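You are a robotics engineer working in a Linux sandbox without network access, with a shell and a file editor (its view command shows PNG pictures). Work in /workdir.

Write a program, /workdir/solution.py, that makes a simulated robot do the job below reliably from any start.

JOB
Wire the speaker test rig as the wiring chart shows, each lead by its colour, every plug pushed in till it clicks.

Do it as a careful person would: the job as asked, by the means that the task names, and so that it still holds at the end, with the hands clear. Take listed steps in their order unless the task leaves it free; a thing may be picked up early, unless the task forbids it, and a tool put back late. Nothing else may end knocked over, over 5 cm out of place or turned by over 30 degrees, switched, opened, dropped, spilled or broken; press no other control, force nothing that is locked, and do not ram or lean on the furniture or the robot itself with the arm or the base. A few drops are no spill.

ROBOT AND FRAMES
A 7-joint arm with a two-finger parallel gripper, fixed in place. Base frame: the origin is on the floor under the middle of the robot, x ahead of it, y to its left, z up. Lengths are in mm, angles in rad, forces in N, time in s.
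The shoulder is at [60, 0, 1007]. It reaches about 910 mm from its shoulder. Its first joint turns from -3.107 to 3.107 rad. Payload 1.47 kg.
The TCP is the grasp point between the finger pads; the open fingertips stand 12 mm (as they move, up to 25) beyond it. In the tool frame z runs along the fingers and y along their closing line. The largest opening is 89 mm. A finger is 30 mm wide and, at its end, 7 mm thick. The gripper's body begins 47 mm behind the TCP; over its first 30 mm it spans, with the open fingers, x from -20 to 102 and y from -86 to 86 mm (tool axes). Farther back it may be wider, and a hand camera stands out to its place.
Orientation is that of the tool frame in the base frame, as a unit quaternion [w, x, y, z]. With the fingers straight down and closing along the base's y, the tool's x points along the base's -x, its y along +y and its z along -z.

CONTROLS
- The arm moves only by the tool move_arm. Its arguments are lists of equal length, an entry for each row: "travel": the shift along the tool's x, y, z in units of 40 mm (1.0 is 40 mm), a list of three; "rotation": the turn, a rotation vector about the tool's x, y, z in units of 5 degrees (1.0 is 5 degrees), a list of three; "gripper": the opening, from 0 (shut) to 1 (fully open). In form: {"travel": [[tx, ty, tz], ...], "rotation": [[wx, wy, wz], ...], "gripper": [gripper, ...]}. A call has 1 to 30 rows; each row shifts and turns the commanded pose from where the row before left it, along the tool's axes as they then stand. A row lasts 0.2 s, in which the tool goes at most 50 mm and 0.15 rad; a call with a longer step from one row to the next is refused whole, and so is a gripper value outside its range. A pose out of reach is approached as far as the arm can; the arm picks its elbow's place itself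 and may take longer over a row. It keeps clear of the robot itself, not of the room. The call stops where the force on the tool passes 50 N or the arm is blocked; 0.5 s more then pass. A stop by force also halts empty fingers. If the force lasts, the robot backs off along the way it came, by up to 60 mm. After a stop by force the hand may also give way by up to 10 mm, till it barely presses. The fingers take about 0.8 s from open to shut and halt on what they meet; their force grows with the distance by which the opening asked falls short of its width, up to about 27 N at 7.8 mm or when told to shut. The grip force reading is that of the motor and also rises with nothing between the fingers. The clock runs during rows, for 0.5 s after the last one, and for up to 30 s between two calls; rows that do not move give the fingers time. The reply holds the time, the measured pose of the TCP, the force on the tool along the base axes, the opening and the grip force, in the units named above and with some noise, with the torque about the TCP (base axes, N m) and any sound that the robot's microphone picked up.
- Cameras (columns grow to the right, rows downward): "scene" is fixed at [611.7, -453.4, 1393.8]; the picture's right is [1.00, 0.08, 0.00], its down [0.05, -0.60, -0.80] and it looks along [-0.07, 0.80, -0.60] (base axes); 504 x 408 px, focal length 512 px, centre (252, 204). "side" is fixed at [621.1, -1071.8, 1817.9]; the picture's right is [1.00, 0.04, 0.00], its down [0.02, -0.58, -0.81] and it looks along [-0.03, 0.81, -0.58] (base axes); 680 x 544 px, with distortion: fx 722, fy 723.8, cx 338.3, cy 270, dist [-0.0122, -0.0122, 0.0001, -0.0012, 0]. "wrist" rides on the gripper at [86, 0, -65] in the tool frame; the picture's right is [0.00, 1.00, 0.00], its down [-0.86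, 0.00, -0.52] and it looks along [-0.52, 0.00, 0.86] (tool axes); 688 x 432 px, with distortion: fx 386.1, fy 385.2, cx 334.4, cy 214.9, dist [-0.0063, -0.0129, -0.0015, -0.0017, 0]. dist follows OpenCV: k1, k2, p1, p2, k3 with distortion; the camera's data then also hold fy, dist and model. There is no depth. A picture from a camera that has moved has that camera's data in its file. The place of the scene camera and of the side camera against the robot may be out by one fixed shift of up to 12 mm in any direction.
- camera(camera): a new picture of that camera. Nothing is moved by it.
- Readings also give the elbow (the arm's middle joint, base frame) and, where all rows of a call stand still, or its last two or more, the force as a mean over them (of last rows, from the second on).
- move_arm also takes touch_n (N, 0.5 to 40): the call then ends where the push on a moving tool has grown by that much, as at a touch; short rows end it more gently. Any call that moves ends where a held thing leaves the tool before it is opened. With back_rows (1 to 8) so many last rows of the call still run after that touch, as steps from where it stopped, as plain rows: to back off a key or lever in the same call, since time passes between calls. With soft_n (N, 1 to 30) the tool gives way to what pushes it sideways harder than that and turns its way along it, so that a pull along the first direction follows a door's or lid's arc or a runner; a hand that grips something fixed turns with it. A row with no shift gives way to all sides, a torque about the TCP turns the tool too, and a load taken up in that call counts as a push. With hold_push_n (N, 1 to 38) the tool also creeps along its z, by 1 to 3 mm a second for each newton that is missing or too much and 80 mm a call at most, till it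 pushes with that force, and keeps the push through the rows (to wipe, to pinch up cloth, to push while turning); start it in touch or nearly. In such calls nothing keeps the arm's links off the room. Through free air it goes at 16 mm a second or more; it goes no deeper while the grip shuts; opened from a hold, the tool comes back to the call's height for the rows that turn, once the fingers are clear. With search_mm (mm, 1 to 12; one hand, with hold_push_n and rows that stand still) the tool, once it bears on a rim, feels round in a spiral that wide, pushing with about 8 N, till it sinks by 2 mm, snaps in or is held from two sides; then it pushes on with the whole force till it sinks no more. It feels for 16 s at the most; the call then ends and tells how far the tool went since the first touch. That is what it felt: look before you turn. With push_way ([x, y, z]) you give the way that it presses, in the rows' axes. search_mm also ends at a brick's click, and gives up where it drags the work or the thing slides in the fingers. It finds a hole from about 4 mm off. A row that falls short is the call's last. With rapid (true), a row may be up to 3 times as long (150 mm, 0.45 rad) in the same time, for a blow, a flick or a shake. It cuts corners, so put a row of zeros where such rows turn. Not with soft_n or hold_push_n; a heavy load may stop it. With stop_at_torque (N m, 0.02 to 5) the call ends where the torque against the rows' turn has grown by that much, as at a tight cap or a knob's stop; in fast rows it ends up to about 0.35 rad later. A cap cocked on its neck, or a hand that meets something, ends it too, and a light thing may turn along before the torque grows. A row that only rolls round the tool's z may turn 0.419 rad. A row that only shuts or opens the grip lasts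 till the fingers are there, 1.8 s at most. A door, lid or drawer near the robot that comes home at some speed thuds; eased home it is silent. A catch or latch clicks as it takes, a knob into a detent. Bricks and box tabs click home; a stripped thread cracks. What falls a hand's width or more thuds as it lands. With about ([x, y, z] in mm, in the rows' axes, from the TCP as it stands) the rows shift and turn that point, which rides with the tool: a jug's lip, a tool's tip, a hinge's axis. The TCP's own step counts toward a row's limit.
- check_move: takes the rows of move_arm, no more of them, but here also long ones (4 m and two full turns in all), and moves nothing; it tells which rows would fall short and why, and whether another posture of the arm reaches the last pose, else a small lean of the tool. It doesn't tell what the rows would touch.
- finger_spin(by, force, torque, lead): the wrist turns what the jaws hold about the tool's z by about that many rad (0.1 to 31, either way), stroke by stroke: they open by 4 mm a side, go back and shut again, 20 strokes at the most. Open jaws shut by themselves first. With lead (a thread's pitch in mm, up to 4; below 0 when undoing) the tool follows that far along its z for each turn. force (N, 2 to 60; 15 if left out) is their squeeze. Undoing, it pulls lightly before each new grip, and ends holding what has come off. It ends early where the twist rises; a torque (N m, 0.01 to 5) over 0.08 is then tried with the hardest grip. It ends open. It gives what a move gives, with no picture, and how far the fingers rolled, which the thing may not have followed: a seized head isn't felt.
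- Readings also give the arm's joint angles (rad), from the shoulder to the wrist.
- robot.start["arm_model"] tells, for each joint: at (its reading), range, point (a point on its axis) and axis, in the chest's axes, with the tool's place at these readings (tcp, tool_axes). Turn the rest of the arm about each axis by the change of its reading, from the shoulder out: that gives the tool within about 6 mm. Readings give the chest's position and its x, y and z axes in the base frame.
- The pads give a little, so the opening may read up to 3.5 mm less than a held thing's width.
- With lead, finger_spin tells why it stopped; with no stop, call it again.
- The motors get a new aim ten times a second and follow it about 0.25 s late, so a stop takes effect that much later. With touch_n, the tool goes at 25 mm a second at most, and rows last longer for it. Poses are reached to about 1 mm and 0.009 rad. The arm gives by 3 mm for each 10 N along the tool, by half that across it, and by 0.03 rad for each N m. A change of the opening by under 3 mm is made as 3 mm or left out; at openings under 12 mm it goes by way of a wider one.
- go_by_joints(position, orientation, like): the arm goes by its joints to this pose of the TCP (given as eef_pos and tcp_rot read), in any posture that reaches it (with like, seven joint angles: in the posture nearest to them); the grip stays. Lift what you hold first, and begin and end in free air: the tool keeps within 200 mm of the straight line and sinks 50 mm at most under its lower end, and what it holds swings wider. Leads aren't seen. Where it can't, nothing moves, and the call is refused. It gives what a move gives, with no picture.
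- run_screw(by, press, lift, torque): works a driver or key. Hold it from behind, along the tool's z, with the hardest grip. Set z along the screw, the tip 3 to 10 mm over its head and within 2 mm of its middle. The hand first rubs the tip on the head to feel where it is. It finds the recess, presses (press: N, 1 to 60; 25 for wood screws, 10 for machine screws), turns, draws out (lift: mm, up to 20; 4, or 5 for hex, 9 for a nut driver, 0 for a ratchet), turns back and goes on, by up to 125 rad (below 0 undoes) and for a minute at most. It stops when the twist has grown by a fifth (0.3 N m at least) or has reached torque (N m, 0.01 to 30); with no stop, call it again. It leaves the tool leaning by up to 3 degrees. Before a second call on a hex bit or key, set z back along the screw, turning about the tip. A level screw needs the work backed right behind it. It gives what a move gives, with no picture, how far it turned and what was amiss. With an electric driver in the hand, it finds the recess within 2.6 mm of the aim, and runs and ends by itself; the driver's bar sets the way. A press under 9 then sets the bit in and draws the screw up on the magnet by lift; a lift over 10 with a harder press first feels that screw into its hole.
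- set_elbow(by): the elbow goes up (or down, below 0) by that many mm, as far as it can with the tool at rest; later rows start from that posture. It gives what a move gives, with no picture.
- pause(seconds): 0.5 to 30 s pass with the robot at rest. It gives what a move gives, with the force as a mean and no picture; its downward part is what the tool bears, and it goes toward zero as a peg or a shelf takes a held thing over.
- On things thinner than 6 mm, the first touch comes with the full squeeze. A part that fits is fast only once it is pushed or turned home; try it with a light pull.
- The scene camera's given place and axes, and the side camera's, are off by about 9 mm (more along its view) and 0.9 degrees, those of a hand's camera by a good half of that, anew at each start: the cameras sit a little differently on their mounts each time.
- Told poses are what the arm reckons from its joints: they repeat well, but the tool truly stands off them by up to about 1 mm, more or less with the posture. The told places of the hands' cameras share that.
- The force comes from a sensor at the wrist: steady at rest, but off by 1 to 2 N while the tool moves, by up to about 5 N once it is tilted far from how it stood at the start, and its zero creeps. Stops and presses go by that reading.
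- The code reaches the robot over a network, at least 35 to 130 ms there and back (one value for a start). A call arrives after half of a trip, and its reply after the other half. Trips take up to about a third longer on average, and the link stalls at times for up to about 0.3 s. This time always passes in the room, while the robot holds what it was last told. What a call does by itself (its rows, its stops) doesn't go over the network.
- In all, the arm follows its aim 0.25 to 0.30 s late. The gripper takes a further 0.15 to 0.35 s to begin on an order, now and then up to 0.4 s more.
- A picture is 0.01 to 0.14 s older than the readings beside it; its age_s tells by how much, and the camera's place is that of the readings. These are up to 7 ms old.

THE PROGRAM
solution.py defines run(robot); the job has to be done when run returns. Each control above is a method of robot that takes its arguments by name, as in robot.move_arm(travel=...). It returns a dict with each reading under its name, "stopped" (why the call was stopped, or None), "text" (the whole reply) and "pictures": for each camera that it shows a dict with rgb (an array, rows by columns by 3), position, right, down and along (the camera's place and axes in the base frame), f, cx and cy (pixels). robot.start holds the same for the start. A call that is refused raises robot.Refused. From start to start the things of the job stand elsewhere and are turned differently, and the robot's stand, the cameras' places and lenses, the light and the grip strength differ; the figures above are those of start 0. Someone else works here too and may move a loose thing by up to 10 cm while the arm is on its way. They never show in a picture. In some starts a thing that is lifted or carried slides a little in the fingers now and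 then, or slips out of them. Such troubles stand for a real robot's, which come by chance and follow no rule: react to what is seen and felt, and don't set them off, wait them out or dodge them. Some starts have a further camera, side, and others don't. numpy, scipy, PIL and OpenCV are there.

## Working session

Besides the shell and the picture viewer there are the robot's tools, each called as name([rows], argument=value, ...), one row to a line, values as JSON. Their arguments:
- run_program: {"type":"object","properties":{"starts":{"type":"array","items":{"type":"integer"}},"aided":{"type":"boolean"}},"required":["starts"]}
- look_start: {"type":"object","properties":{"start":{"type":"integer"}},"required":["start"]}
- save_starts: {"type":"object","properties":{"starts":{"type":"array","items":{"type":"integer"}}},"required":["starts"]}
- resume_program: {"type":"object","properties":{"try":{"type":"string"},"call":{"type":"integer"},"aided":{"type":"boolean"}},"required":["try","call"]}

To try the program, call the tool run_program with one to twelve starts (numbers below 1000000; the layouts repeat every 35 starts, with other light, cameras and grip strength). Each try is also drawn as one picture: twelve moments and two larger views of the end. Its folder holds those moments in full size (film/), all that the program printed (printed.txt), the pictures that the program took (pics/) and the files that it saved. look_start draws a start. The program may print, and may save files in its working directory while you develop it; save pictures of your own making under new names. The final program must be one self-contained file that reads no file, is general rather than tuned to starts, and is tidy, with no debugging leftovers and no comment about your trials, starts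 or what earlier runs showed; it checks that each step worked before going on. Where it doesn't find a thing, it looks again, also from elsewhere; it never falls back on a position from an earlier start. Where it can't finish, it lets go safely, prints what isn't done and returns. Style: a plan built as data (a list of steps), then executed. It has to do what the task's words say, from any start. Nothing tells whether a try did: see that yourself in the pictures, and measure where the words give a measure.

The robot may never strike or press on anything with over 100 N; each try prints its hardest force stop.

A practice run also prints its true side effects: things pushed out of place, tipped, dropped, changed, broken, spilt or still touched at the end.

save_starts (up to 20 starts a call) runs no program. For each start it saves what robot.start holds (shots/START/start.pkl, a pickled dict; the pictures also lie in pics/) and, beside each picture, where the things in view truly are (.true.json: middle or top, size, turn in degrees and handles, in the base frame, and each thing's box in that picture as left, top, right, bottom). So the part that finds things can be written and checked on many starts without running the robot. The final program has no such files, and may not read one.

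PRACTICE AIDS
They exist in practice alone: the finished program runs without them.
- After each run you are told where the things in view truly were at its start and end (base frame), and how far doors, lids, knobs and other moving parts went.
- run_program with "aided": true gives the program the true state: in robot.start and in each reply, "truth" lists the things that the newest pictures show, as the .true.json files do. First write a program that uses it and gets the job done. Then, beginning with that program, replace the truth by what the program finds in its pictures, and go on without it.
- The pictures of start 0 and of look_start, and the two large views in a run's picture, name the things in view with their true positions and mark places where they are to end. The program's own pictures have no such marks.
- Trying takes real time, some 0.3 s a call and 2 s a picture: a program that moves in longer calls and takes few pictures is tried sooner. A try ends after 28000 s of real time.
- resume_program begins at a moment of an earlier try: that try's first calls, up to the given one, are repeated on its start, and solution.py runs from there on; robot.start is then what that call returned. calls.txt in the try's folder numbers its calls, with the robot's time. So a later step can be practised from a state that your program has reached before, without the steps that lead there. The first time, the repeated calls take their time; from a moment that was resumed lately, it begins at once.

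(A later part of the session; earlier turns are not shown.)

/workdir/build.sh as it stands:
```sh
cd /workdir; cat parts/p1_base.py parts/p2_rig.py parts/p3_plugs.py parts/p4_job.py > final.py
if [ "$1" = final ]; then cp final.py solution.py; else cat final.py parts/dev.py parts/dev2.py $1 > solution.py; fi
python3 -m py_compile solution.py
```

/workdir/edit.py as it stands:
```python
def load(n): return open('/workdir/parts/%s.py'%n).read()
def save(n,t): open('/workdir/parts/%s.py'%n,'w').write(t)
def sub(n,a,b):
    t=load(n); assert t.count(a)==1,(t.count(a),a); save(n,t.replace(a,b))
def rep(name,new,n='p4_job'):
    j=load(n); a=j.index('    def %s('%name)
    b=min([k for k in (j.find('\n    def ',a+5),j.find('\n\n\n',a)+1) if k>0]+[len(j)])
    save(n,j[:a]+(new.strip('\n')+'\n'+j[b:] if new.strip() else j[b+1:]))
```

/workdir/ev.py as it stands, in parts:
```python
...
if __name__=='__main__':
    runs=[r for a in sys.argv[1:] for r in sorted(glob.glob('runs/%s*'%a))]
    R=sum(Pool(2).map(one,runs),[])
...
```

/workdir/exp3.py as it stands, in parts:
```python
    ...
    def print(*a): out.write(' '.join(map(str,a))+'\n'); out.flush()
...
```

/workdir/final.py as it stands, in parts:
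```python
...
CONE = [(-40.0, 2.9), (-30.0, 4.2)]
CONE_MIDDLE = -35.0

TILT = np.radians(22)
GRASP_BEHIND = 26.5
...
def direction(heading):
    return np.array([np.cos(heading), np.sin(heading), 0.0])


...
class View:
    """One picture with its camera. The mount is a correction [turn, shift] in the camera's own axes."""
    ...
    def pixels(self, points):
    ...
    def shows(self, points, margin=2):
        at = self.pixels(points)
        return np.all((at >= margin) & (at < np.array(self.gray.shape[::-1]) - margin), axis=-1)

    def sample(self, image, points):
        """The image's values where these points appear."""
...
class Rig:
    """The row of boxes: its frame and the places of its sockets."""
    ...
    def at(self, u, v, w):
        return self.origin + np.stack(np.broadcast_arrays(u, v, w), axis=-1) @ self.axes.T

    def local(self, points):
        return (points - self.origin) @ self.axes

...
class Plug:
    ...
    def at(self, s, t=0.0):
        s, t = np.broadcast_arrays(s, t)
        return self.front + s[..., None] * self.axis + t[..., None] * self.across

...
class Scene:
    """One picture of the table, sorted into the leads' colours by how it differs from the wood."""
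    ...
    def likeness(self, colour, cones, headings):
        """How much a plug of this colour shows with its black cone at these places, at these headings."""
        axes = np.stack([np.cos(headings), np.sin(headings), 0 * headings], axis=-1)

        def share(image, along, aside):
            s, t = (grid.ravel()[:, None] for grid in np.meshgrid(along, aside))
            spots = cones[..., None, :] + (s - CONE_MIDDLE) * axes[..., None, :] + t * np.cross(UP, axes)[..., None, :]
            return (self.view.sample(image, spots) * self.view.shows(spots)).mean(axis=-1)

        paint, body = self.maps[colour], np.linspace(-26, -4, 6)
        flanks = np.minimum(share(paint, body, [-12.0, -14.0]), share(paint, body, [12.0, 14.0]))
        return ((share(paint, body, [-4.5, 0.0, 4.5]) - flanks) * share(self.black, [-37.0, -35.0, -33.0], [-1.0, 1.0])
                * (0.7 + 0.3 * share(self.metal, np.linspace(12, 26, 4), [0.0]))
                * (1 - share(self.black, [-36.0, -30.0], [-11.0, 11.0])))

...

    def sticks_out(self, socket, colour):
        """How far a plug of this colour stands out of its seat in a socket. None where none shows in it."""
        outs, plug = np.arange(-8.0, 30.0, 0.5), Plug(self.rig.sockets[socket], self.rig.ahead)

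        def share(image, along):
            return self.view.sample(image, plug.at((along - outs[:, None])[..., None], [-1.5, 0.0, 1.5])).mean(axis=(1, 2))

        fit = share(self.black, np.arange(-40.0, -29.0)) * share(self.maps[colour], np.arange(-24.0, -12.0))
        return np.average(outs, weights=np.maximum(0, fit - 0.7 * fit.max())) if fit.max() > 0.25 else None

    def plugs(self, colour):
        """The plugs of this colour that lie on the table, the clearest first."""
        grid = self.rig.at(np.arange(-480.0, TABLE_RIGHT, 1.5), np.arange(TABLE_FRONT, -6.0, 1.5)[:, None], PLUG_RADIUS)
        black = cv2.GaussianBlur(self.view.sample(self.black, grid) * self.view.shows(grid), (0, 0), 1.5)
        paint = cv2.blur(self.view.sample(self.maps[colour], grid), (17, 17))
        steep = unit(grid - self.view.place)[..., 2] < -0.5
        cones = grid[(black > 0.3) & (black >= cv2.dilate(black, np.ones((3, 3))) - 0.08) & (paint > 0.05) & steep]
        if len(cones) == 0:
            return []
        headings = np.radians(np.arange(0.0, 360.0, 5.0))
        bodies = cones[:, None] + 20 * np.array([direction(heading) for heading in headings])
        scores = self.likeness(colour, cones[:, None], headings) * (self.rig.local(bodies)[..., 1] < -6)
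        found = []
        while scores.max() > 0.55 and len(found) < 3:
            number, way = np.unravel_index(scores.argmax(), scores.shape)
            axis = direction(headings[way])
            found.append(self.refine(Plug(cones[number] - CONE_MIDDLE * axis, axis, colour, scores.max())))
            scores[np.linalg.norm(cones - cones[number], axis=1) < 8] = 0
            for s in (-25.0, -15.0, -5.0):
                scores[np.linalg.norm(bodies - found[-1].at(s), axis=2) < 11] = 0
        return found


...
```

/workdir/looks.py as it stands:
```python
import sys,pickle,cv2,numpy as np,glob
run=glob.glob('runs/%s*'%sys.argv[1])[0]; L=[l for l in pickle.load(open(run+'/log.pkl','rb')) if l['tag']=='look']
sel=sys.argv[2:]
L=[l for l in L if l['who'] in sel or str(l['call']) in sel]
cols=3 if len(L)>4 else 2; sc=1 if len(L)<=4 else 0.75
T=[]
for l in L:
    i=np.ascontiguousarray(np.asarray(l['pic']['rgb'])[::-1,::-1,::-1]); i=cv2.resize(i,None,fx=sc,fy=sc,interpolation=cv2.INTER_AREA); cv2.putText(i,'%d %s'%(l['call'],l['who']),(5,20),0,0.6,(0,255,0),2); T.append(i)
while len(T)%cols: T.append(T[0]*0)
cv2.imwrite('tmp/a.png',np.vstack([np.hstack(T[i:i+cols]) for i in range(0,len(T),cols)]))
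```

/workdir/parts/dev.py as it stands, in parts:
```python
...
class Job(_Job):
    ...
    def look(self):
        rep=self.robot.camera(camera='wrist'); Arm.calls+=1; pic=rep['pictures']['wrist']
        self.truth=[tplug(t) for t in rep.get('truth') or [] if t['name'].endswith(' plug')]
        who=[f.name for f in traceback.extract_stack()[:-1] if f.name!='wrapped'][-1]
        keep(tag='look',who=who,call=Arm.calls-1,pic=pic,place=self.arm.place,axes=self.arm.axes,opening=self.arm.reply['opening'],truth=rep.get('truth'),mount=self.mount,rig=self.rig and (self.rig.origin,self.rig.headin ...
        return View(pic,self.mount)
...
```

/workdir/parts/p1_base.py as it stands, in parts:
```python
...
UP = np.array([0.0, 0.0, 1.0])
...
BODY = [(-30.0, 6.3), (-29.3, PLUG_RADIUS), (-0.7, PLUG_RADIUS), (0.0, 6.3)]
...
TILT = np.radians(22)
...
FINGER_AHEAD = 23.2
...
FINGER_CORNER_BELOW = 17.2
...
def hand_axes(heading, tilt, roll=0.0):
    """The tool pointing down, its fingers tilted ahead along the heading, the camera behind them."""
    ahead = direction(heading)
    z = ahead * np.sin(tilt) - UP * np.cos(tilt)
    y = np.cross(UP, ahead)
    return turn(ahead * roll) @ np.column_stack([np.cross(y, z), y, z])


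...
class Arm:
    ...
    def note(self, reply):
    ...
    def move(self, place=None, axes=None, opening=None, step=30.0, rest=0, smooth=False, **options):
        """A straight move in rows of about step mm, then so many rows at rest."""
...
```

```bash
cd /workdir && cat runs/019_start1068/log.txt | cut -c1-220 | grep -n -B6 -A12 'push_from_behind call' | head -60; python3 - <<'E'
import pickle,numpy as np
np.set_printoptions(suppress=True,precision=2,linewidth=220)
L=pickle.load(open('/workdir/runs/019_start1069/log.pkl','rb'))
for l in L:
    if l['tag']=='move' and 190<=l['call']<=212: print(l['call'],l['who'],l['at'],l['force'],l['opening'],l['angles'],l['stopped'],l['heard'])
E
```

```text
37-plug_in white -1 1 call 282 t 435.0
38-  found (-349,-117,7 h51 p0)1.00 (-255,-67,7 h29 p0)0.93 | true
39-  took at [-243.6  -86.4   28.6] 13.9 27.2 side -1 skew 0
40-  held tip-nom [ 1.  -1.4 -6.3] p9 sock [ 0.6 -0.   0.9]
41-  pushed False [-140.5  -24.8   52.4] gave [-0.4 -1.7] [17, 14, 14, 17, 19, 22, 26, 28, 32, 25]
42-push_from_behind [459.5 354.4 774.1] call 327 t 502.1
43:   ! push_from_behind call 330 [-139.3  -54.3   56.1] stopped in row 1: the held thing left the tool; the commande  
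44-  pushed False [-139.8  -47.1   56.8] gave [-0.5  0.7] [0, -1, 1, 2, 4, 6, 6]
45-  TROUBLE in push_from_behind the plug is not in its socket
46-  TROUBLE in plug_in the plug is not in its socket
47-recover call 336 t 515.3
48-plug_in white -1 1 call 338 t 518.1
49-  found (-300,-119,7 h73 p0)1.00 | true
50-  took at [-275.2 -127.7   28.5] 13.6 28.4 side 1 skew 0
51-  held tip-nom [-0.7 -1.5 11.3] p-12 sock [0. 0. 0.]
52-  held tip-nom [-1.4  0.5  7.5] p-11 sock [0. 0. 0.]
53-   ! enter call 382 [-138.7  -67.8   50.3]   snap
54-   ! enter call 384 [-137.7  -64.3   52.2] stopped in row 3: the force on the tool changed by as much a  
55-   ! enter call 388 [-138.3  -48.6   61.3] stopped in row 12: the force on the tool changed by as much   
190 push_home [196.   -40.28  55.51] [-1.5  -6.37  0.58] 14.0 [ 0.78  1.02 -0.88  1.44  1.25  0.93  1.87] None None
191 push_home [196.29 -38.44  55.51] [-2.9  -9.45  1.58] 14.0 [ 0.78  1.03 -0.88  1.42  1.25  0.93  1.87] None None
192 push_home [196.51 -37.66  55.41] [ -5.56 -16.43   3.88] 14.0 [ 0.77  1.03 -0.88  1.41  1.24  0.94  1.89] None None
193 push_home [196.72 -36.74  55.41] [ -6.33 -21.49   4.12] 14.0 [ 0.77  1.04 -0.88  1.4   1.23  0.95  1.9 ] None None
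194 push_home [196.59 -34.2   55.61] [ -5.52 -22.5    2.77] 14.0 [ 0.76  1.04 -0.88  1.38  1.23  0.95  1.91] None None
195 push_home [196.31 -31.93  55.61] [ -5.27 -24.09   3.04] 14.0 [ 0.76  1.05 -0.88  1.37  1.22  0.95  1.92] None None
196 push_home [196.18 -26.42  55.51] [ -2.61 -19.63   0.7 ] 14.0 [ 0.76  1.06 -0.88  1.35  1.22  0.95  1.94] None None
197 push_home [196.19 -25.15  55.31] [ -1.99 -19.53   0.66] 14.0 [ 0.76  1.06 -0.88  1.35  1.22  0.95  1.94] None None
198 push_home [195.84 -24.08  55.51] [ -1.9  -19.69   0.77] 14.0 [ 0.76  1.07 -0.87  1.34  1.22  0.95  1.94] None None
199 push_home [195.98 -23.09  55.41] [ -2.31 -20.59   1.09] 14.0 [ 0.76  1.07 -0.87  1.33  1.22  0.95  1.95] None None
200 push_home [195.91 -23.16  55.41] [  0.44 -16.31  -0.27] 14.0 [ 0.76  1.07 -0.87  1.34  1.22  0.95  1.94] None None
201 push_from_behind [195.84 -23.23  55.41] [ 0.14 -0.5   0.23] 19.6 [ 0.76  1.06 -0.87  1.34  1.22  0.95  1.94] None None
202 push_from_behind [191.51 -53.63  53.41] [1.77 0.91 0.4 ] 20.0 [ 0.79  0.97 -0.85  1.53  1.28  0.88  1.8 ] None None
203 push_from_behind [193.7  -54.84  56.51] [ 2.46 -1.01  1.94] 9.2 [ 0.79  0.96 -0.85  1.53  1.28  0.87  1.79] stopped in row 3: the held thing left the tool; the commanded pose is now the measured one None
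204 push_home [193.99 -52.43  57.01] [ 1.25 -2.55  2.02] 9.2 [ 0.79  0.96 -0.85  1.52  1.28  0.87  1.8 ] None None
205 push_home [194.49 -50.67  57.21] [ 1.63 -3.3   2.18] 9.2 [ 0.79  0.97 -0.85  1.51  1.27  0.87  1.8 ] None None
206 push_home [194.56 -49.47  57.51] [ 1.61 -3.38  2.52] 9.2 [ 0.79  0.97 -0.85  1.51  1.27  0.87  1.81] None None
207 push_home [194.92 -47.7   57.81] [ 2.03 -3.82  2.78] 9.2 [ 0.79  0.97 -0.85  1.5   1.27  0.88  1.81] None None
208 push_home [194.92 -47.7   57.81] [ 2.   -3.77  2.79] 9.2 [ 0.79  0.97 -0.85  1.5   1.27  0.88  1.81] None None
209 let_go [195.13 -47.77  57.91] [ 0.3  -0.3   0.33] 24.0 [ 0.79  0.97 -0.85  1.5   1.27  0.87  1.81] None None
210 let_go [193.02 -46.21  86.11] [-0.14 -0.14  0.1 ] 24.0 [ 0.8   0.93 -0.87  1.5   1.22  0.91  1.85] None None
211 rise [192.03 -46.21 109.31] [-0.14  0.   -0.1 ] 24.0 [ 0.81  0.89 -0.89  1.5   1.18  0.93  1.87] None None
212 go [ 166.8  -115.01  199.81] [ 0.21 -0.21 -0.3 ] 24.0 [ 0.84  0.75 -0.97  1.35  0.61  1.35  2.23] None None
```

```bash
cd /workdir && cat > x_t1.py <<'E'
def run(robot):
    job=Job(robot); arm=job.arm
    rig=job.rig=Rig([629.5,326.6,740.1],np.radians(45.2))
    mouth=np.array([768.7,188.2,773.4])
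    print(robot.start['text'])
    seated = mouth + rig.ahead * (BODY[0][0] - FINGER_AHEAD) + UP * (FINGER_CORNER_BELOW - 0.5)
    arm.grip=20/89
    print('target',rig.local(seated-rig.ahead*12))
    r=arm.move(seated - rig.ahead * 12, hand_axes(rig.heading, TILT), step=6)
    print(r['text']); print(rig.local(arm.place))
    job.look(); robot.camera(camera='scene')
    r=arm.note(robot.pause(seconds=1)); print(rig.local(arm.place))
    r=arm.move(seated - rig.ahead * 12, hand_axes(rig.heading, TILT), step=6)
    print(r['text']); print(rig.local(arm.place))
    job.look(); robot.camera(camera='scene')
E
sh build.sh x_t1.py
```

```text
(no output)
```

resume_program(try="019_start1069", call=201)

```text
start 1069: the program ran to its end; ended at 326 s after 7 calls; force stops 0; side effects: rig red lead is still touched; picture: runs/020_start1069/film.png
truly, at the start (base frame, mm): white lead middle [538.0, 132.0, 743.0]; white plug middle [599.0, 205.0, 747.0], turned -56.0 degrees; white plug middle [629.0, 160.0, 747.0], turned -56.0 degrees; yellow lead middle [397.0, 348.0, 743.0]; yellow plug middle [449.0, 428.0, 747.0], turned -49.0 degrees; yellow plug middle [484.0, 387.0, 747.0], turned -49.0 degrees; blue lead middle [689.0, 49.0, 743.0]; blue plug middle [693.0, 144.0, 747.0], turned -18.0 degrees; blue plug middle [744.0, 127.0, 747.0], turned -18.0 degrees; red lead middle [460.0, 237.0, 743.0]; red plug middle [527.0, 304.0, 747.0], turned -62.0 degrees; red plug middle [553.0, 257.0, 747.0], turned -62.0 degrees; duster middle [442.0, 667.0, 759.0], its own corners [[535.0, 705.0, 741.0], [476.0, 605.0, 741.0], [366.0, 679.0, 748.0], [447.0, 743.0, 751.0]], 18% lying open
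truly, at the end (base frame, mm): white lead middle [323.0, 391.0, 745.0]; white plug middle [322.0, 493.0, 747.0], turned -15.0 degrees; white plug middle [410.0, 444.0, 748.0], turned -43.0 degrees; yellow lead middle [397.0, 348.0, 743.0]; yellow plug middle [449.0, 428.0, 747.0], turned -49.0 degrees; yellow plug middle [484.0, 387.0, 747.0], turned -49.0 degrees; blue lead middle [603.0, 224.0, 757.0]; blue plug middle [626.0, 322.0, 774.0], turned -45.0 degrees; blue plug middle [700.0, 249.0, 774.0], turned -45.0 degrees; red lead middle [650.0, 181.0, 760.0]; red plug middle [656.0, 293.0, 774.0], turned -45.0 degrees; red plug middle [763.0, 182.0, 774.0], turned -46.0 degrees
time: 320.9
eef_pos: [752.3, 172.0, 795.6]
tcp_rot: [0.168, -0.375, 0.909, 0.068]
wrist_force: [-0.3, -0.4, 0.3]
mean force: [-0.25, -0.45, 0.23]
moment: [0.0, 0.05, 0.01]
opening: 19.6
gripper_force: 0.1
joint angles: [0.756, 1.065, -0.871, 1.339, 1.216, 0.949, 1.944]
elbow: [285.8, 157.9, 1119.0]
joints allow a turn about the tool's z of: [1.047, -5.934]
chest position: [-0.0, 0.1, 1007.0]
chest axes: [[1.0, 0.0, 0.0], [0.0, 1.0, 0.0], [0.0, 0.0, 1.0]]
target [196.3 -65.3  50. ]
time: 323.1
eef_pos: [727.0, 153.1, 793.5]
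tcp_rot: [0.19, -0.38, 0.902, 0.076]
wrist_force: [0.9, -0.6, 1.5]
moment: [0.02, 0.04, 0.0]
opening: 20.0
gripper_force: 0.3
joint angles: [0.798, 0.963, -0.85, 1.534, 1.281, 0.871, 1.785]
elbow: [269.9, 159.0, 1146.0]
joints allow a turn about the tool's z of: [1.222, -6.109]
chest position: [-0.0, 0.1, 1007.0]
chest axes: [[1.0, 0.0, 0.0], [0.0, 1.0, 0.0], [0.0, 0.0, 1.0]]
[191.4 -54.4  53.4]
[191.6 -54.8  52.6]
time: 326.0
eef_pos: [722.2, 142.8, 790.7]
tcp_rot: [0.179, -0.377, 0.906, 0.076]
wrist_force: [-0.1, 0.1, 0.1]
moment: [-0.02, 0.05, -0.02]
opening: 19.6
gripper_force: 0.1
joint angles: [0.791, 0.96, -0.855, 1.546, 1.264, 0.885, 1.791]
elbow: [270.9, 157.1, 1147.0]
joints allow a turn about the tool's z of: [1.222, -6.109]
chest position: [-0.0, 0.1, 1007.0]
chest axes: [[1.0, 0.0, 0.0], [0.0, 1.0, 0.0], [0.0, 0.0, 1.0]]
[195.3 -65.1  50.6]
```

```bash
cd /workdir && python3 - <<'E'
import pickle,numpy as np,glob
np.set_printoptions(suppress=True,precision=1,linewidth=220)
rows=[]
for f in sorted(glob.glob('runs/01[89]*/log.pkl')):
    L=[l for l in pickle.load(open(f,'rb')) if l['tag']=='move']
    for i in range(3,len(L)-3):
        if L[i]['who']=='push_home' and L[i+1]['who']=='let_go' and L[i+3]['who']=='let_go':
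            mx=max(-l['force'][1] for l in L[i-8:i+1] if l['who']=='push_home')
            rows.append(np.r_[mx,L[i]['force'][1],L[i+1]['at']-L[i]['at'],L[i+2]['at']-L[i+1]['at'],L[i+3]['at']-L[i+2]['at'],np.linalg.norm(L[i+1]['force']),np.linalg.norm(L[i+2]['force']),np.linalg.norm(L[i+3]['force'])])
R=np.array(rows); print(len(R)); R=R[np.argsort(R[:,6])]
print(R[:3]); print(R[-14:]); print(R[:,-3:].max(0))
E
```

```text
112
[[ 9.9 -7.7  0.   0.   0.  -0.6 -5.4  0.8 -0.2 -0.1 29.7  0.3  0.3  0.4]
 [ 9.2 -7.4  0.   0.   0.  -0.  -5.2  0.8 -0.1 -0.3 29.8  0.3  0.2  0.4]
 [ 9.8 -6.3 -0.1 -0.1  0.1  0.3 -4.7  1.5  0.2  0.1 30.1  1.2  1.   0.9]]
[[ 26.4 -13.4   0.    0.    0.1  -4.5   0.6   2.5   0.1   0.   30.4   0.7   0.4   0.6]
 [ 23.  -12.3   0.1  -0.1   0.1  -3.5   0.8   2.1  -0.3  -0.1  29.8   0.3   0.4   0.4]
 [ 22.8 -13.    0.1  -0.1   0.1  -3.9   0.8   1.6  -0.8   0.   29.6   0.1   1.7   3.8]
 [ 23.7 -13.8   0.1  -0.1   0.1  -3.3   0.9   3.   -0.9   0.1  29.9   0.4   2.7   2.8]
 [ 23.3 -13.2   0.1  -0.1   0.   -3.3   0.9   2.4   0.4  -0.6  30.5   0.3   0.4   0.5]
 [ 25.5 -14.8   0.1  -0.    0.1  -3.5   0.9   4.9  -0.1  -0.8  29.2   0.4   0.1   0.5]
 [ 24.9 -14.4  -0.1   0.1   0.1  -3.6   0.9   3.8  -0.1  -0.1  30.    0.4   1.4   1. ]
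 [ 24.6 -15.3   0.    0.    0.1  -2.5   1.    3.2  -0.3  -0.3  30.4   0.4   1.3   0.5]
 [ 22.9 -13.8   0.1   0.1   0.1  -3.    1.2   3.3   0.1  -0.1  30.    0.3   0.9   0.3]
 [ 26.5 -12.9   0.1  -0.1   0.1  -2.4   1.4   3.3  -0.7  -0.1  30.2   0.7   0.9   1.9]
 [ 20.4 -13.6  -0.1   0.1   0.1  -4.5   1.4   2.    0.6  -0.4  30.    0.6   0.6   1. ]
 [ 16.9 -11.9   0.1  -0.1   0.1  -3.5   1.7   0.6   0.2  -0.1  30.    0.6   0.7   1. ]
 [ 22.6 -12.8  -0.1   0.    0.   -3.    2.1   2.1  -1.1   0.1  30.3   0.1   1.8   2.4]
 [ 26.3 -14.    0.1  -0.1   0.   -4.5   2.4   2.2   0.1  -0.5  30.6   0.5   0.5   0.5]]
[1.4 5.8 6.4]
```

```bash
cd /workdir && cut -c1-200 runs/019_start1067/log.txt | head -24; python3 looks.py 019_start1067 survey >/dev/null; python3 - <<'E'
import cv2
i=cv2.imread('/workdir/tmp/a.png'); print(i.shape); cv2.imwrite('/workdir/tmp/a.png',i[:648])
E
```

```text
calibrated 0.33 [593.7 220.2 739.4] 44.9 [ 0.4  0.3 -0.4  2.1 -0.2  5.6]
park white -1 -240 call 32 t 33.8
  found (44,-119,7 h17 p0)0.99 (96,-102,7 h19 p0)1.00 | true
  took at [ 105.6 -127.9   29.9] 13.9 27.9 side 1 skew 0
plug_in blue -1 6 140 call 60 t 85.2
  found (187,-78,7 h-45 p0)1.00 (201,-117,7 h-94 p0)0.86 | true
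  ! combed [ 174.6 -114.3   29.8] [ 0.  -0.1  0. ]
  took at [ 174.5 -114.4   29.8] 13.9 28.1 side -1 skew 0
  held tip-nom [-0.4  1.   0.7] p-3 sock [ 0.2 -0.  -0.1]
  pushed True [105.3 -27.1  56.7] gave [0.5 0.2] [3, 3, 6, 10, 10, 9, 8]
plug_in blue 0 4 call 111 t 166.6
  found (24,-37,7 h78 p0)0.88 | true
  TROUBLE in plug_in the blue plug is out of reach
recover call 115 t 170.1
plug_in blue 0 4 call 117 t 172.5
  found (25,-38,7 h80 p0)0.90 | true
  TROUBLE in plug_in the blue plug is out of reach
recover call 119 t 173.9
plug_in blue 0 4 call 121 t 176.6
  found (25,-38,7 h80 p0)0.88 | true
  TROUBLE in plug_in the blue plug is out of reach
recover call 123 t 177.7
plug_in blue 0 4 call 125 t 180.3
  found (25,-38,7 h80 p0)0.89 | true
(972, 1548, 3)
```

View /workdir/tmp/a.png

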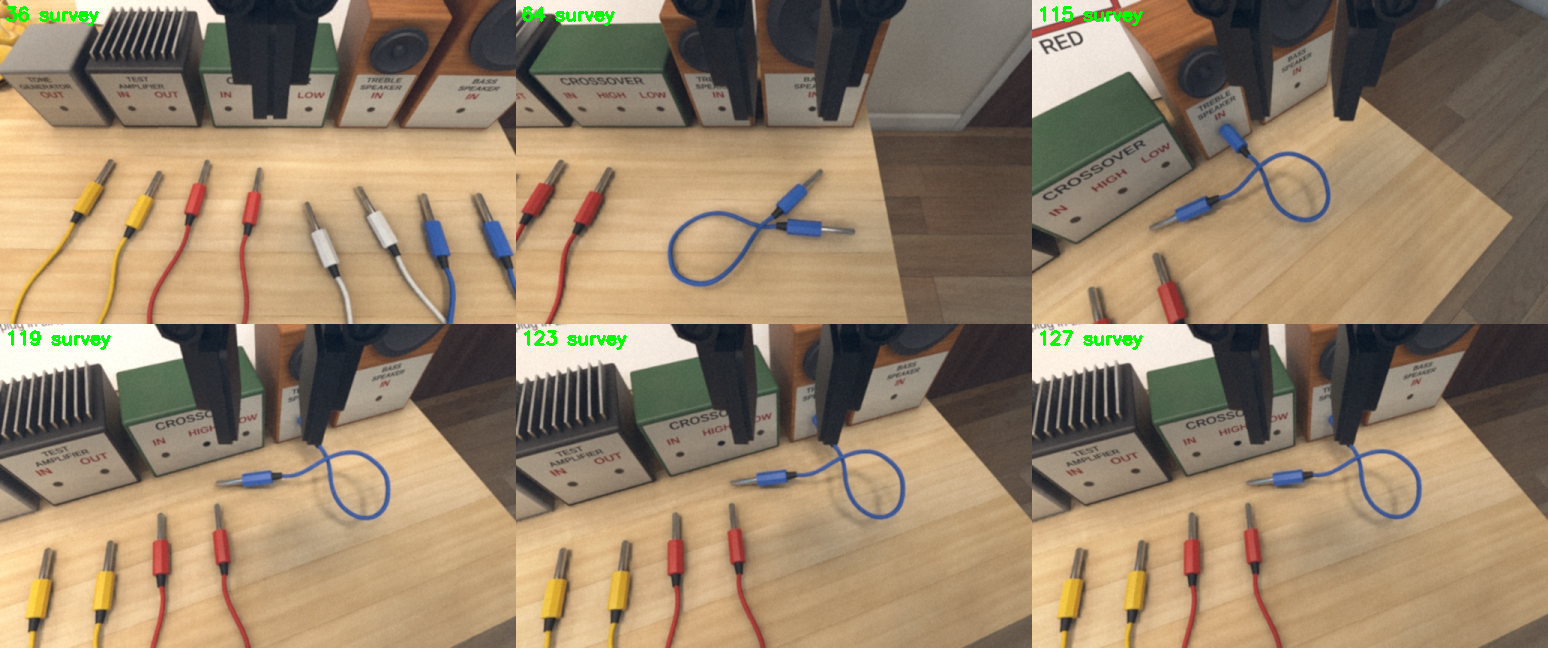

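```bash
cd /workdir && python3 - <<'E'
import pickle,numpy as np,glob
np.set_printoptions(suppress=True,precision=0,linewidth=220)
for f in sorted(glob.glob('runs/01[5-8]*/log.pkl')):
    L=[l for l in pickle.load(open(f,'rb')) if l['tag']=='look' and l['truth']]
    last={}; taken=set(); out=[]
    hov=None
    for l in L:
        for t in l['truth']:
            n=t['name']
            if n.endswith('lead') or n=='duster':
                c=np.array(t['centre']); k=n.split()[0]
                if k in last and k not in taken and np.linalg.norm(c-last[k])>8: out.append('%s %.0f@%d(%s)'%(k,np.linalg.norm(c-last[k]),l['call'],','.join(sorted(x[0] for x in taken))))
                last[k]=c
        if l['who']=='hover':
            P=[t for t in l['truth'] if t['name'].endswith('plug')]
            t=min(P,key=lambda t:np.linalg.norm(np.array(t['centre'])[:2]-l['place'][:2])); taken.add(t['name'].split()[0])
    print(f.split('/')[1],out)
E
```

```text
015_start0 ['white 368@66()', 'blue 126@86()', 'blue 39@103()', 'blue 37@116()', 'blue 24@134()', 'red 105@154()', 'red 36@170()', 'red 51@184()', 'red 24@204()', 'yellow 50@216()', 'yellow 38@232()', 'yellow 10@246()', 'yellow 26@264()', 'white 106@277()', 'white 40@296()', 'white 10@310()']
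015_start10 ['white 318@90()', 'blue 133@122()', 'blue 42@140()', 'blue 35@158()', 'blue 25@176()', 'red 113@211()', 'red 36@229()', 'red 54@254()', 'red 24@272()', 'yellow 65@299()', 'yellow 37@319()', 'yellow 13@344()', 'yellow 25@366()', 'white 81@393()', 'white 38@412()', 'white 8@427()', 'white 25@450()']
016_start10 ['white 310@83()', 'blue 136@113()', 'blue 38@131()', 'blue 32@148()', 'blue 25@168()', 'red 113@198()', 'red 38@218()', 'red 54@241()', 'red 26@259()', 'yellow 62@284()', 'yellow 41@306()', 'yellow 12@331()', 'yellow 26@351()', 'white 65@379()', 'white 40@400()', 'white 11@415()']
016_start4 ['white 288@62()', 'blue 93@82()', 'blue 43@99()', 'blue 33@112()', 'blue 27@129()', 'red 134@149()', 'red 37@167()', 'red 46@181()', 'red 25@200()', 'yellow 63@212()', 'yellow 39@229()', 'yellow 10@243()', 'yellow 28@262()', 'white 86@275()', 'white 40@294()', 'white 8@308()']
016_start5 ['white 300@66()', 'blue 102@86()', 'blue 39@104()', 'blue 31@117()', 'blue 26@138()', 'red 183@158()', 'red 36@178()', 'red 40@192()', 'red 24@212()', 'yellow 133@225()', 'yellow 37@245()', 'yellow 13@259()', 'yellow 28@278()', 'white 85@290()', 'white 40@327()']
016_start8 ['white 305@74()', 'blue 60@93()', 'blue 41@111()', 'blue 32@124()', 'blue 26@141()', 'red 147@164()', 'red 31@184()', 'red 28@197()', 'red 24@219()', 'yellow 84@245()', 'yellow 42@268()', 'yellow 15@285()', 'yellow 28@311()', 'white 66@323()', 'white 41@344()', 'white 12@370()']
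017_start16 ['white 327@67()', 'blue 105@87()', 'blue 43@120()', 'blue 28@133()', 'blue 27@158()', 'red 127@178()', 'red 39@208()', 'red 52@228()', 'red 25@262()', 'yellow 103@275()', 'yellow 39@301()', 'yellow 10@315()', 'yellow 27@346()', 'white 91@359()', 'white 40@395()']
017_start22 ['white 348@68()', 'blue 80@88()', 'blue 42@120()', 'blue 34@133()', 'blue 26@164()', 'red 148@185()', 'red 38@213()', 'red 51@227()', 'red 25@259()', 'yellow 115@282()', 'yellow 35@306()', 'yellow 14@329()', 'yellow 22@357()']
018_start1 ['white 305@68()', 'blue 121@88()', 'blue 43@107()', 'blue 30@120()', 'blue 25@140()', 'red 123@160()', 'red 38@176()', 'red 50@189()', 'red 24@209()', 'yellow 70@222()', 'yellow 36@239()', 'yellow 13@252()', 'yellow 27@271()', 'white 72@288()', 'white 41@307()', 'white 10@333()']
018_start11 ['white 318@72()', 'blue 121@93()', 'blue 41@110()', 'blue 33@123()', 'blue 25@143()', 'red 125@173()', 'red 36@192()', 'red 42@215()', 'red 26@232()', 'yellow 114@262()', 'yellow 34@279()', 'yellow 12@291()', 'yellow 27@309()', 'white 76@321()', 'white 41@339()', 'white 9@365()']
018_start12 ['white 355@67()', 'blue 113@87()', 'blue 44@106()', 'blue 34@119()', 'blue 28@138()', 'red 126@158()', 'red 35@175()', 'red 38@189()', 'red 25@206()', 'yellow 83@219()', 'yellow 39@234()', 'yellow 9@248()', 'yellow 28@263()', 'white 99@276()', 'white 41@294()']
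018_start13 ['white 301@68()', 'red 123@68()', 'blue 99@88()', 'blue 36@106()', 'blue 40@134()', 'blue 25@153()', 'red 66@196()', 'red 40@224()', 'red 52@237()', 'red 24@257()', 'yellow 73@270()', 'yellow 38@289()', 'yellow 15@303()', 'yellow 29@322()', 'white 68@339()', 'white 40@358()', 'white 11@384()']
018_start2 ['white 373@62()', 'blue 94@82()', 'blue 41@101()', 'blue 34@114()', 'blue 26@131()', 'red 118@151()', 'red 37@170()', 'red 51@183()', 'red 24@202()', 'yellow 63@215()', 'yellow 38@232()', 'yellow 12@246()', 'yellow 28@264()', 'white 103@286()', 'white 41@306()']
018_start3 ['white 314@68()', 'blue 68@88()', 'blue 40@105()', 'blue 38@118()', 'blue 26@134()', 'red 95@159()', 'red 36@177()', 'red 49@190()', 'red 24@208()', 'white 30@234()', 'yellow 121@234()', 'yellow 37@250()', 'yellow 12@273()', 'yellow 28@292()', 'white 38@306()', 'white 40@326()', 'white 11@353()']
018_start6 ['white 325@67()', 'blue 68@87()', 'blue 41@105()', 'blue 34@118()', 'blue 25@135()', 'red 100@163()', 'red 36@178()', 'red 45@191()', 'red 26@208()', 'yellow 23@221()', 'yellow 39@240()', 'yellow 9@254()', 'yellow 27@270()', 'white 90@283()', 'white 40@301()']
018_start7 ['white 343@66()', 'blue 132@87()', 'blue 45@104()', 'blue 38@117()', 'blue 26@136()', 'red 140@156()', 'red 36@172()', 'red 49@186()', 'red 25@204()', 'yellow 75@217()', 'yellow 39@234()', 'yellow 11@248()', 'yellow 27@265()', 'white 97@278()', 'white 41@297()']
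```

```bash
cd /workdir && python3 - <<'E'
from edit import *
sub('p1_base','''    return np.array([np.cos(heading), np.sin(heading), 0.0])''','''    return np.stack([np.cos(heading), np.sin(heading), np.zeros_like(heading)], axis=-1)''')
sub('p3_plugs','''        axes = np.stack([np.cos(headings), np.sin(headings), 0 * headings], axis=-1)
''','''        axes = direction(headings)
''')
sub('p3_plugs','''20 * np.array([direction(heading) for heading in headings])''','''20 * direction(headings)''')
sub('p3_plugs','''    def sticks_out(self''','''    def cable(self, plug):
        """Points along a plug's cable from its cone on, a step apart, as far as it shows."""
        paint = cv2.GaussianBlur(self.maps[plug.colour], (0, 0), 1.5)
        kinks, bends = (grid.ravel() for grid in np.meshgrid(np.linspace(-0.3, 0.3, 13), np.linspace(-0.2, 0.2, 11)))
        turns = kinks[:, None] + bends[:, None] * np.arange(6)
        path, heading = [plug.at(CONE[0][0]) - UP * 2], plug.heading + np.pi
        while len(path) < 30:
            arcs = path[-1] + np.cumsum(CABLE_STEP * direction(heading + turns), axis=1)
            fits = (self.view.sample(paint, arcs) * self.view.shows(arcs)).mean(axis=1)
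            best = np.argmax(fits - 2 * kinks ** 2 - 2 * bends ** 2)
            if fits[best] < 0.2:
                break
            path.append(arcs[best, 0])
            heading += kinks[best]
        return np.array(path)

    def sticks_out(self''')
sub('p1_base','''CONE_MIDDLE = -35.0
''','''CONE_MIDDLE = -35.0
CABLE_STEP = 5.0
''')
E
sh build.sh
cat > t15.py <<'E'
import sys,pickle,glob,cv2,numpy as np,time
from final import *
T=[]
sel=sys.argv[1:]
for a in sel:
    run,calls=a.split(':')
    for l in pickle.load(open(glob.glob('runs/%s*'%run)[0]+'/log.pkl','rb')):
        if l['tag']=='look' and (l['who'] in calls.split(',') or str(l['call']) in calls.split(',')):
            rig=Rig(*l['rig']); v=View(l['pic'],l['mount']); s=Scene(v,rig)
            im=np.ascontiguousarray(np.asarray(l['pic']['rgb'])[...,::-1])
            for c in s.maps:
                for p in s.plugs(c):
                    P=s.cable(p)
                    for q in v.pixels(P): cv2.circle(im,tuple(int(round(x)) for x in q),1,(0,255,0),-1)
                    cv2.circle(im,tuple(int(round(x)) for x in v.pixels(P[-1])),4,(255,0,255),1)
            im=np.ascontiguousarray(im[::-1,::-1][130:]); cv2.putText(im,'%s %d'%(run,l['call']),(5,15),0,0.5,(0,0,0),2); T.append(cv2.resize(im,None,fx=0.75,fy=0.75,interpolation=cv2.INTER_AREA))
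while len(T)%3: T.append(T[0]*0)
cv2.imwrite('tmp/a.png',np.vstack([np.hstack(T[i:i+3]) for i in range(0,len(T),3)]))
E
python3 t15.py 019_start1067:36,64,119 019_start13:survey 018_start7:survey
```

```text
(no output)
```

View /workdir/tmp/a.png

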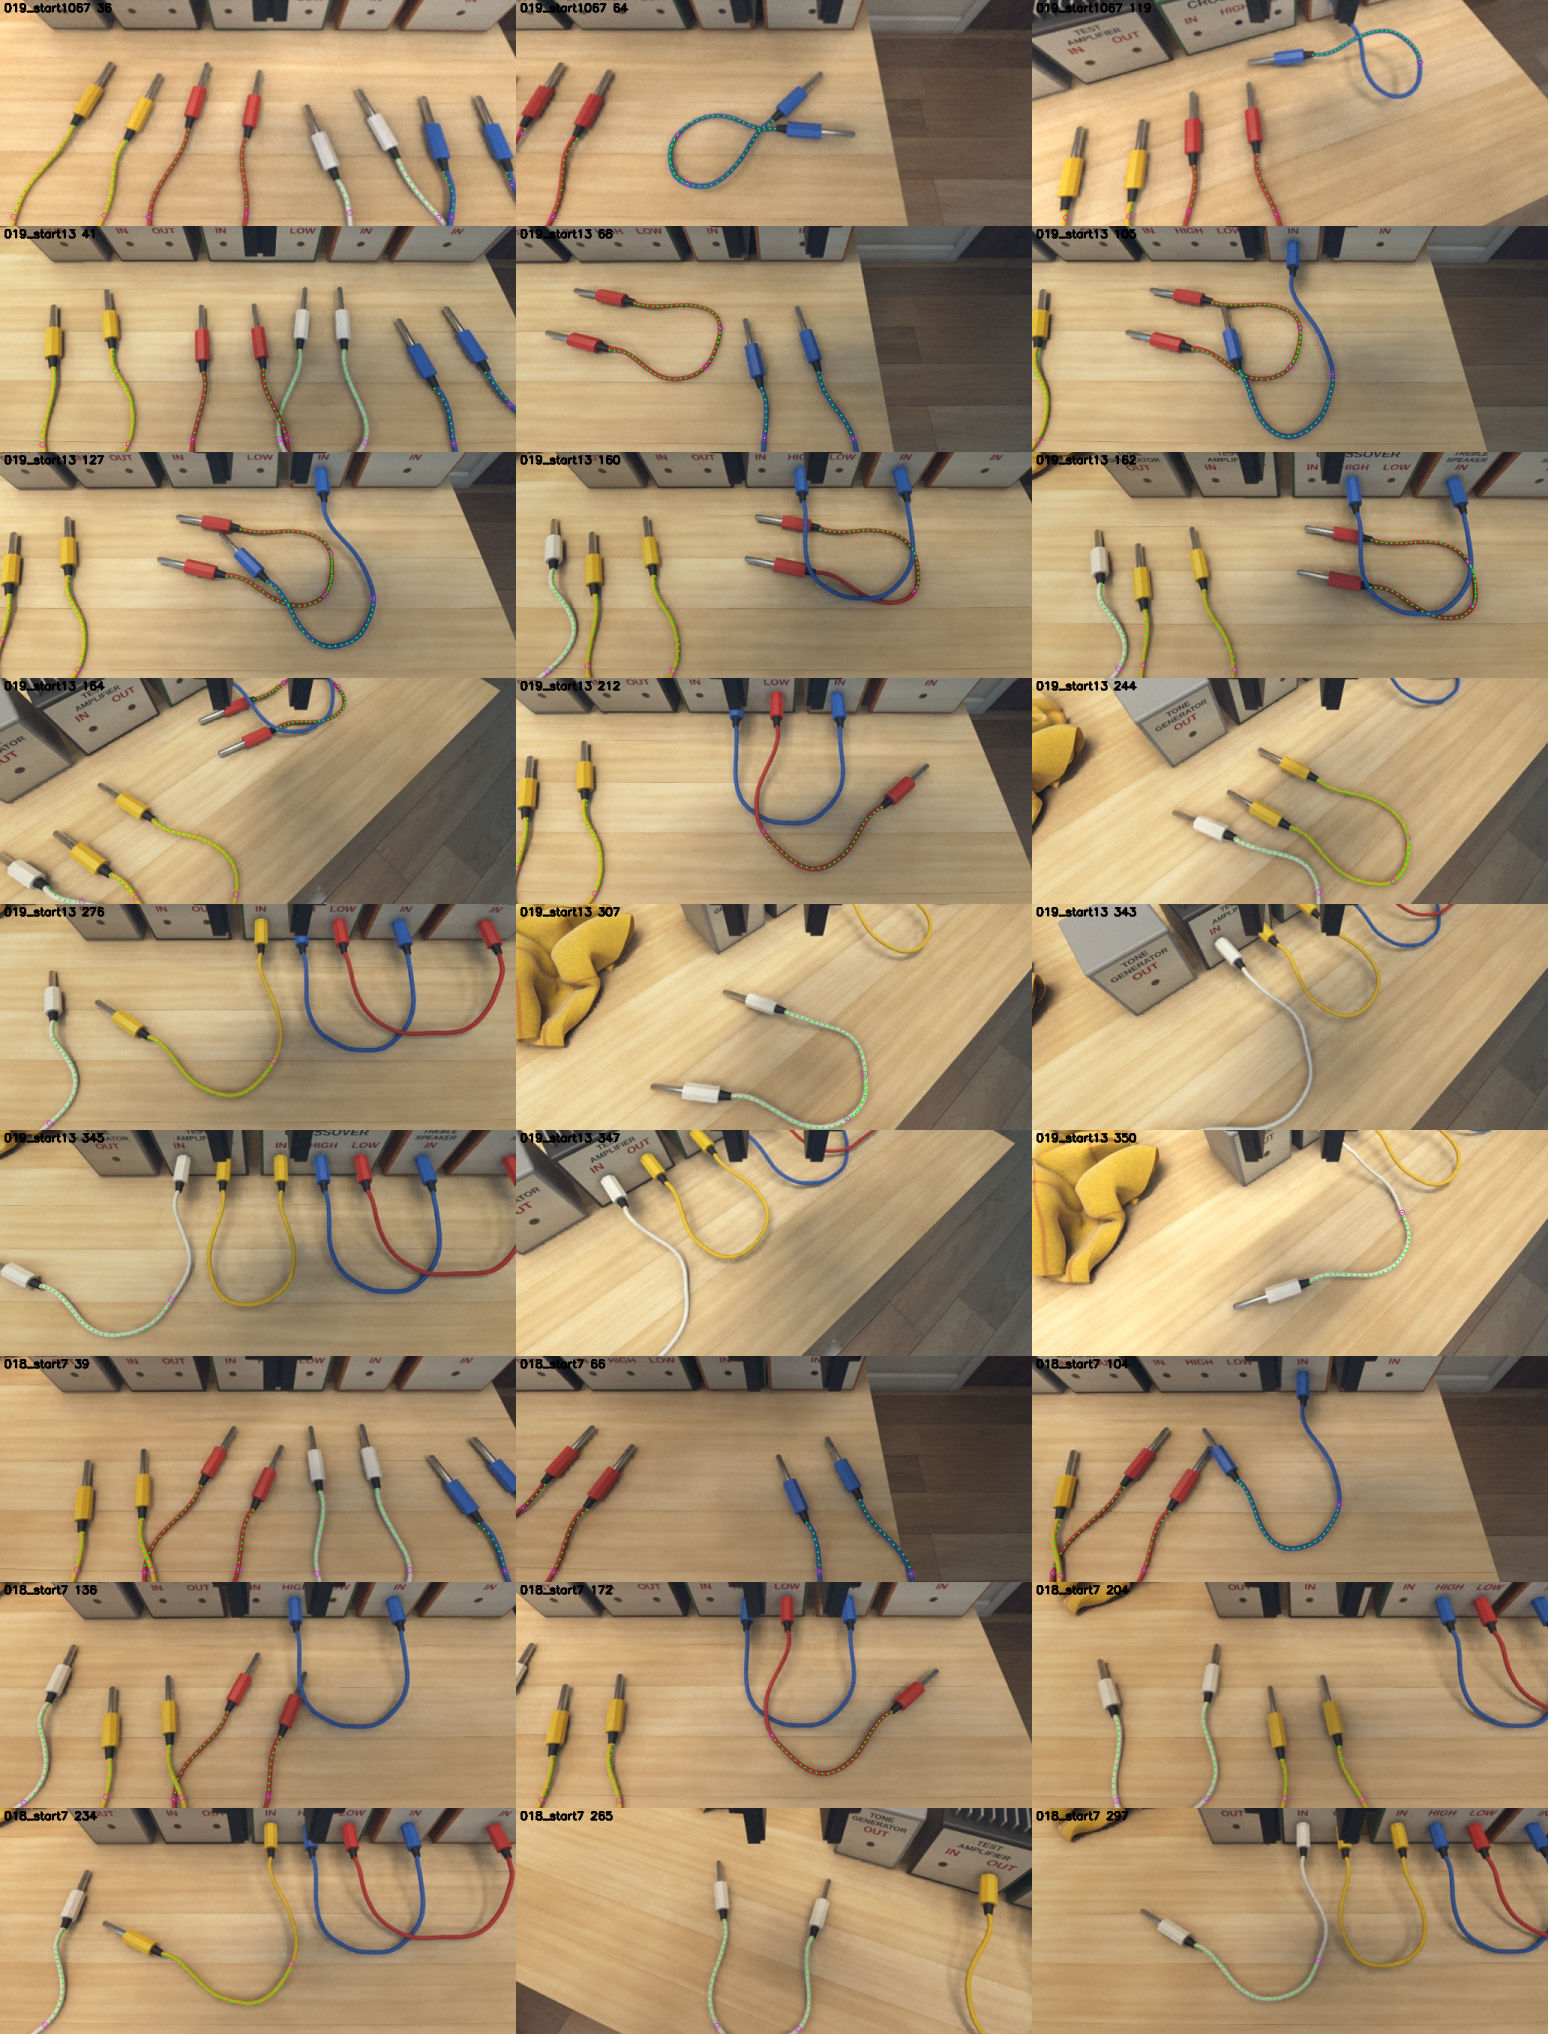

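```bash
cd /workdir && python3 - <<'E'
import glob,re,numpy as np,collections
np.set_printoptions(suppress=True,precision=0,linewidth=220)
D=collections.defaultdict(list)
for f in sorted(glob.glob('runs/01[6-9]*/log.txt')):
    L=open(f).read().split('\n'); seen=set()
    for a,b in zip(L,L[1:]):
        if a.startswith(('park','plug_in')):
            k=' '.join(a.split()[:4])
            i=L.index(a)
            for b in L[i+1:i+6]:
                if b.startswith('  found') and k not in seen:
                    seen.add(k); P=re.findall(r'\((-?\d+),(-?\d+),\d+ h(-?\d+)',b.split('|')[0]); D[k].append(np.array(P,float).ravel())
for k,v in D.items():
    n=max(map(len,v)); A=np.array([x for x in v if len(x)==n]); print(k,len(A),len(v)); print('   ',np.percentile(A,0,axis=0),np.percentile(A,15,axis=0),np.percentile(A,50,axis=0),np.percentile(A,85,axis=0),np.percentile(A,100,axis=0))
E
```

```text
park white -1 -240 22 22
    [  36. -119.  -28.   81. -127.  -28.] [  39. -108.  -15.   90. -109.  -15.] [ 51. -84.  -6. 100. -82.  -4.] [ 60. -58.   8. 112. -64.   8.] [ 64. -48.  21. 117. -56.  23.]
plug_in blue -1 6 22 22
    [ 145. -146.  -45.  197. -147.  -94.] [ 149. -116.  -18.  201. -131.  -18.] [170. -92.   2. 218. -90.   2.] [178. -61.  15. 227. -57.  15.] [187. -45.  26. 232. -31.  27.]
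plug_in blue 0 4 22 22
    [ 13. -89.  19.] [ 14. -76.  27.] [ 18. -68.  32.] [ 24. -62.  37.] [ 43. -37.  78.]
plug_in red 0 5 21 21
    [-107. -101.  -25.  -54. -113.  -23.] [-68. -95. -17. -20. -99. -15.] [-54. -78. -11.  -7. -63.  -7.] [-45. -43.  13.   3. -46.  14.] [-27. -23.  79.   8. -32.  80.]
plug_in red 0 7 21 21
    [ 163. -103.  -60.] [165. -94. -55.] [170. -88. -53.] [184. -83. -51.] [187. -54. -48.]
plug_in yellow -1 3 20 20
    [-216. -135.  -31. -164. -130.  -31.] [-202. -110.  -19. -156. -105.  -19.] [-172.  -86.    3. -122.  -82.    4.] [-152.  -47.   21. -100.  -56.   19.] [-145.  -35.   22.  -93.  -34.   22.]
plug_in yellow 0 2 20 20
    [-184. -125.   32.] [-177.  -99.   39.] [-162.  -84.   50.] [-152.  -63.   59.] [-150.  -46.   67.]
plug_in white -1 1 19 19
    [-357. -117.   29. -259.  -67.   -1.] [-353. -114.   31. -256.  -67.    1.] [-346.  -93.   37. -247.  -65.   17.] [-338.  -83.   50. -239.  -63.   31.] [-320.  -80.   54. -238.  -62.   42.]
plug_in white 0 0 18 18
    [-303. -116.   59.] [-299. -111.   60.] [-289. -104.   63.] [-279.  -99.   69.] [-271.  -96.   73.]
```

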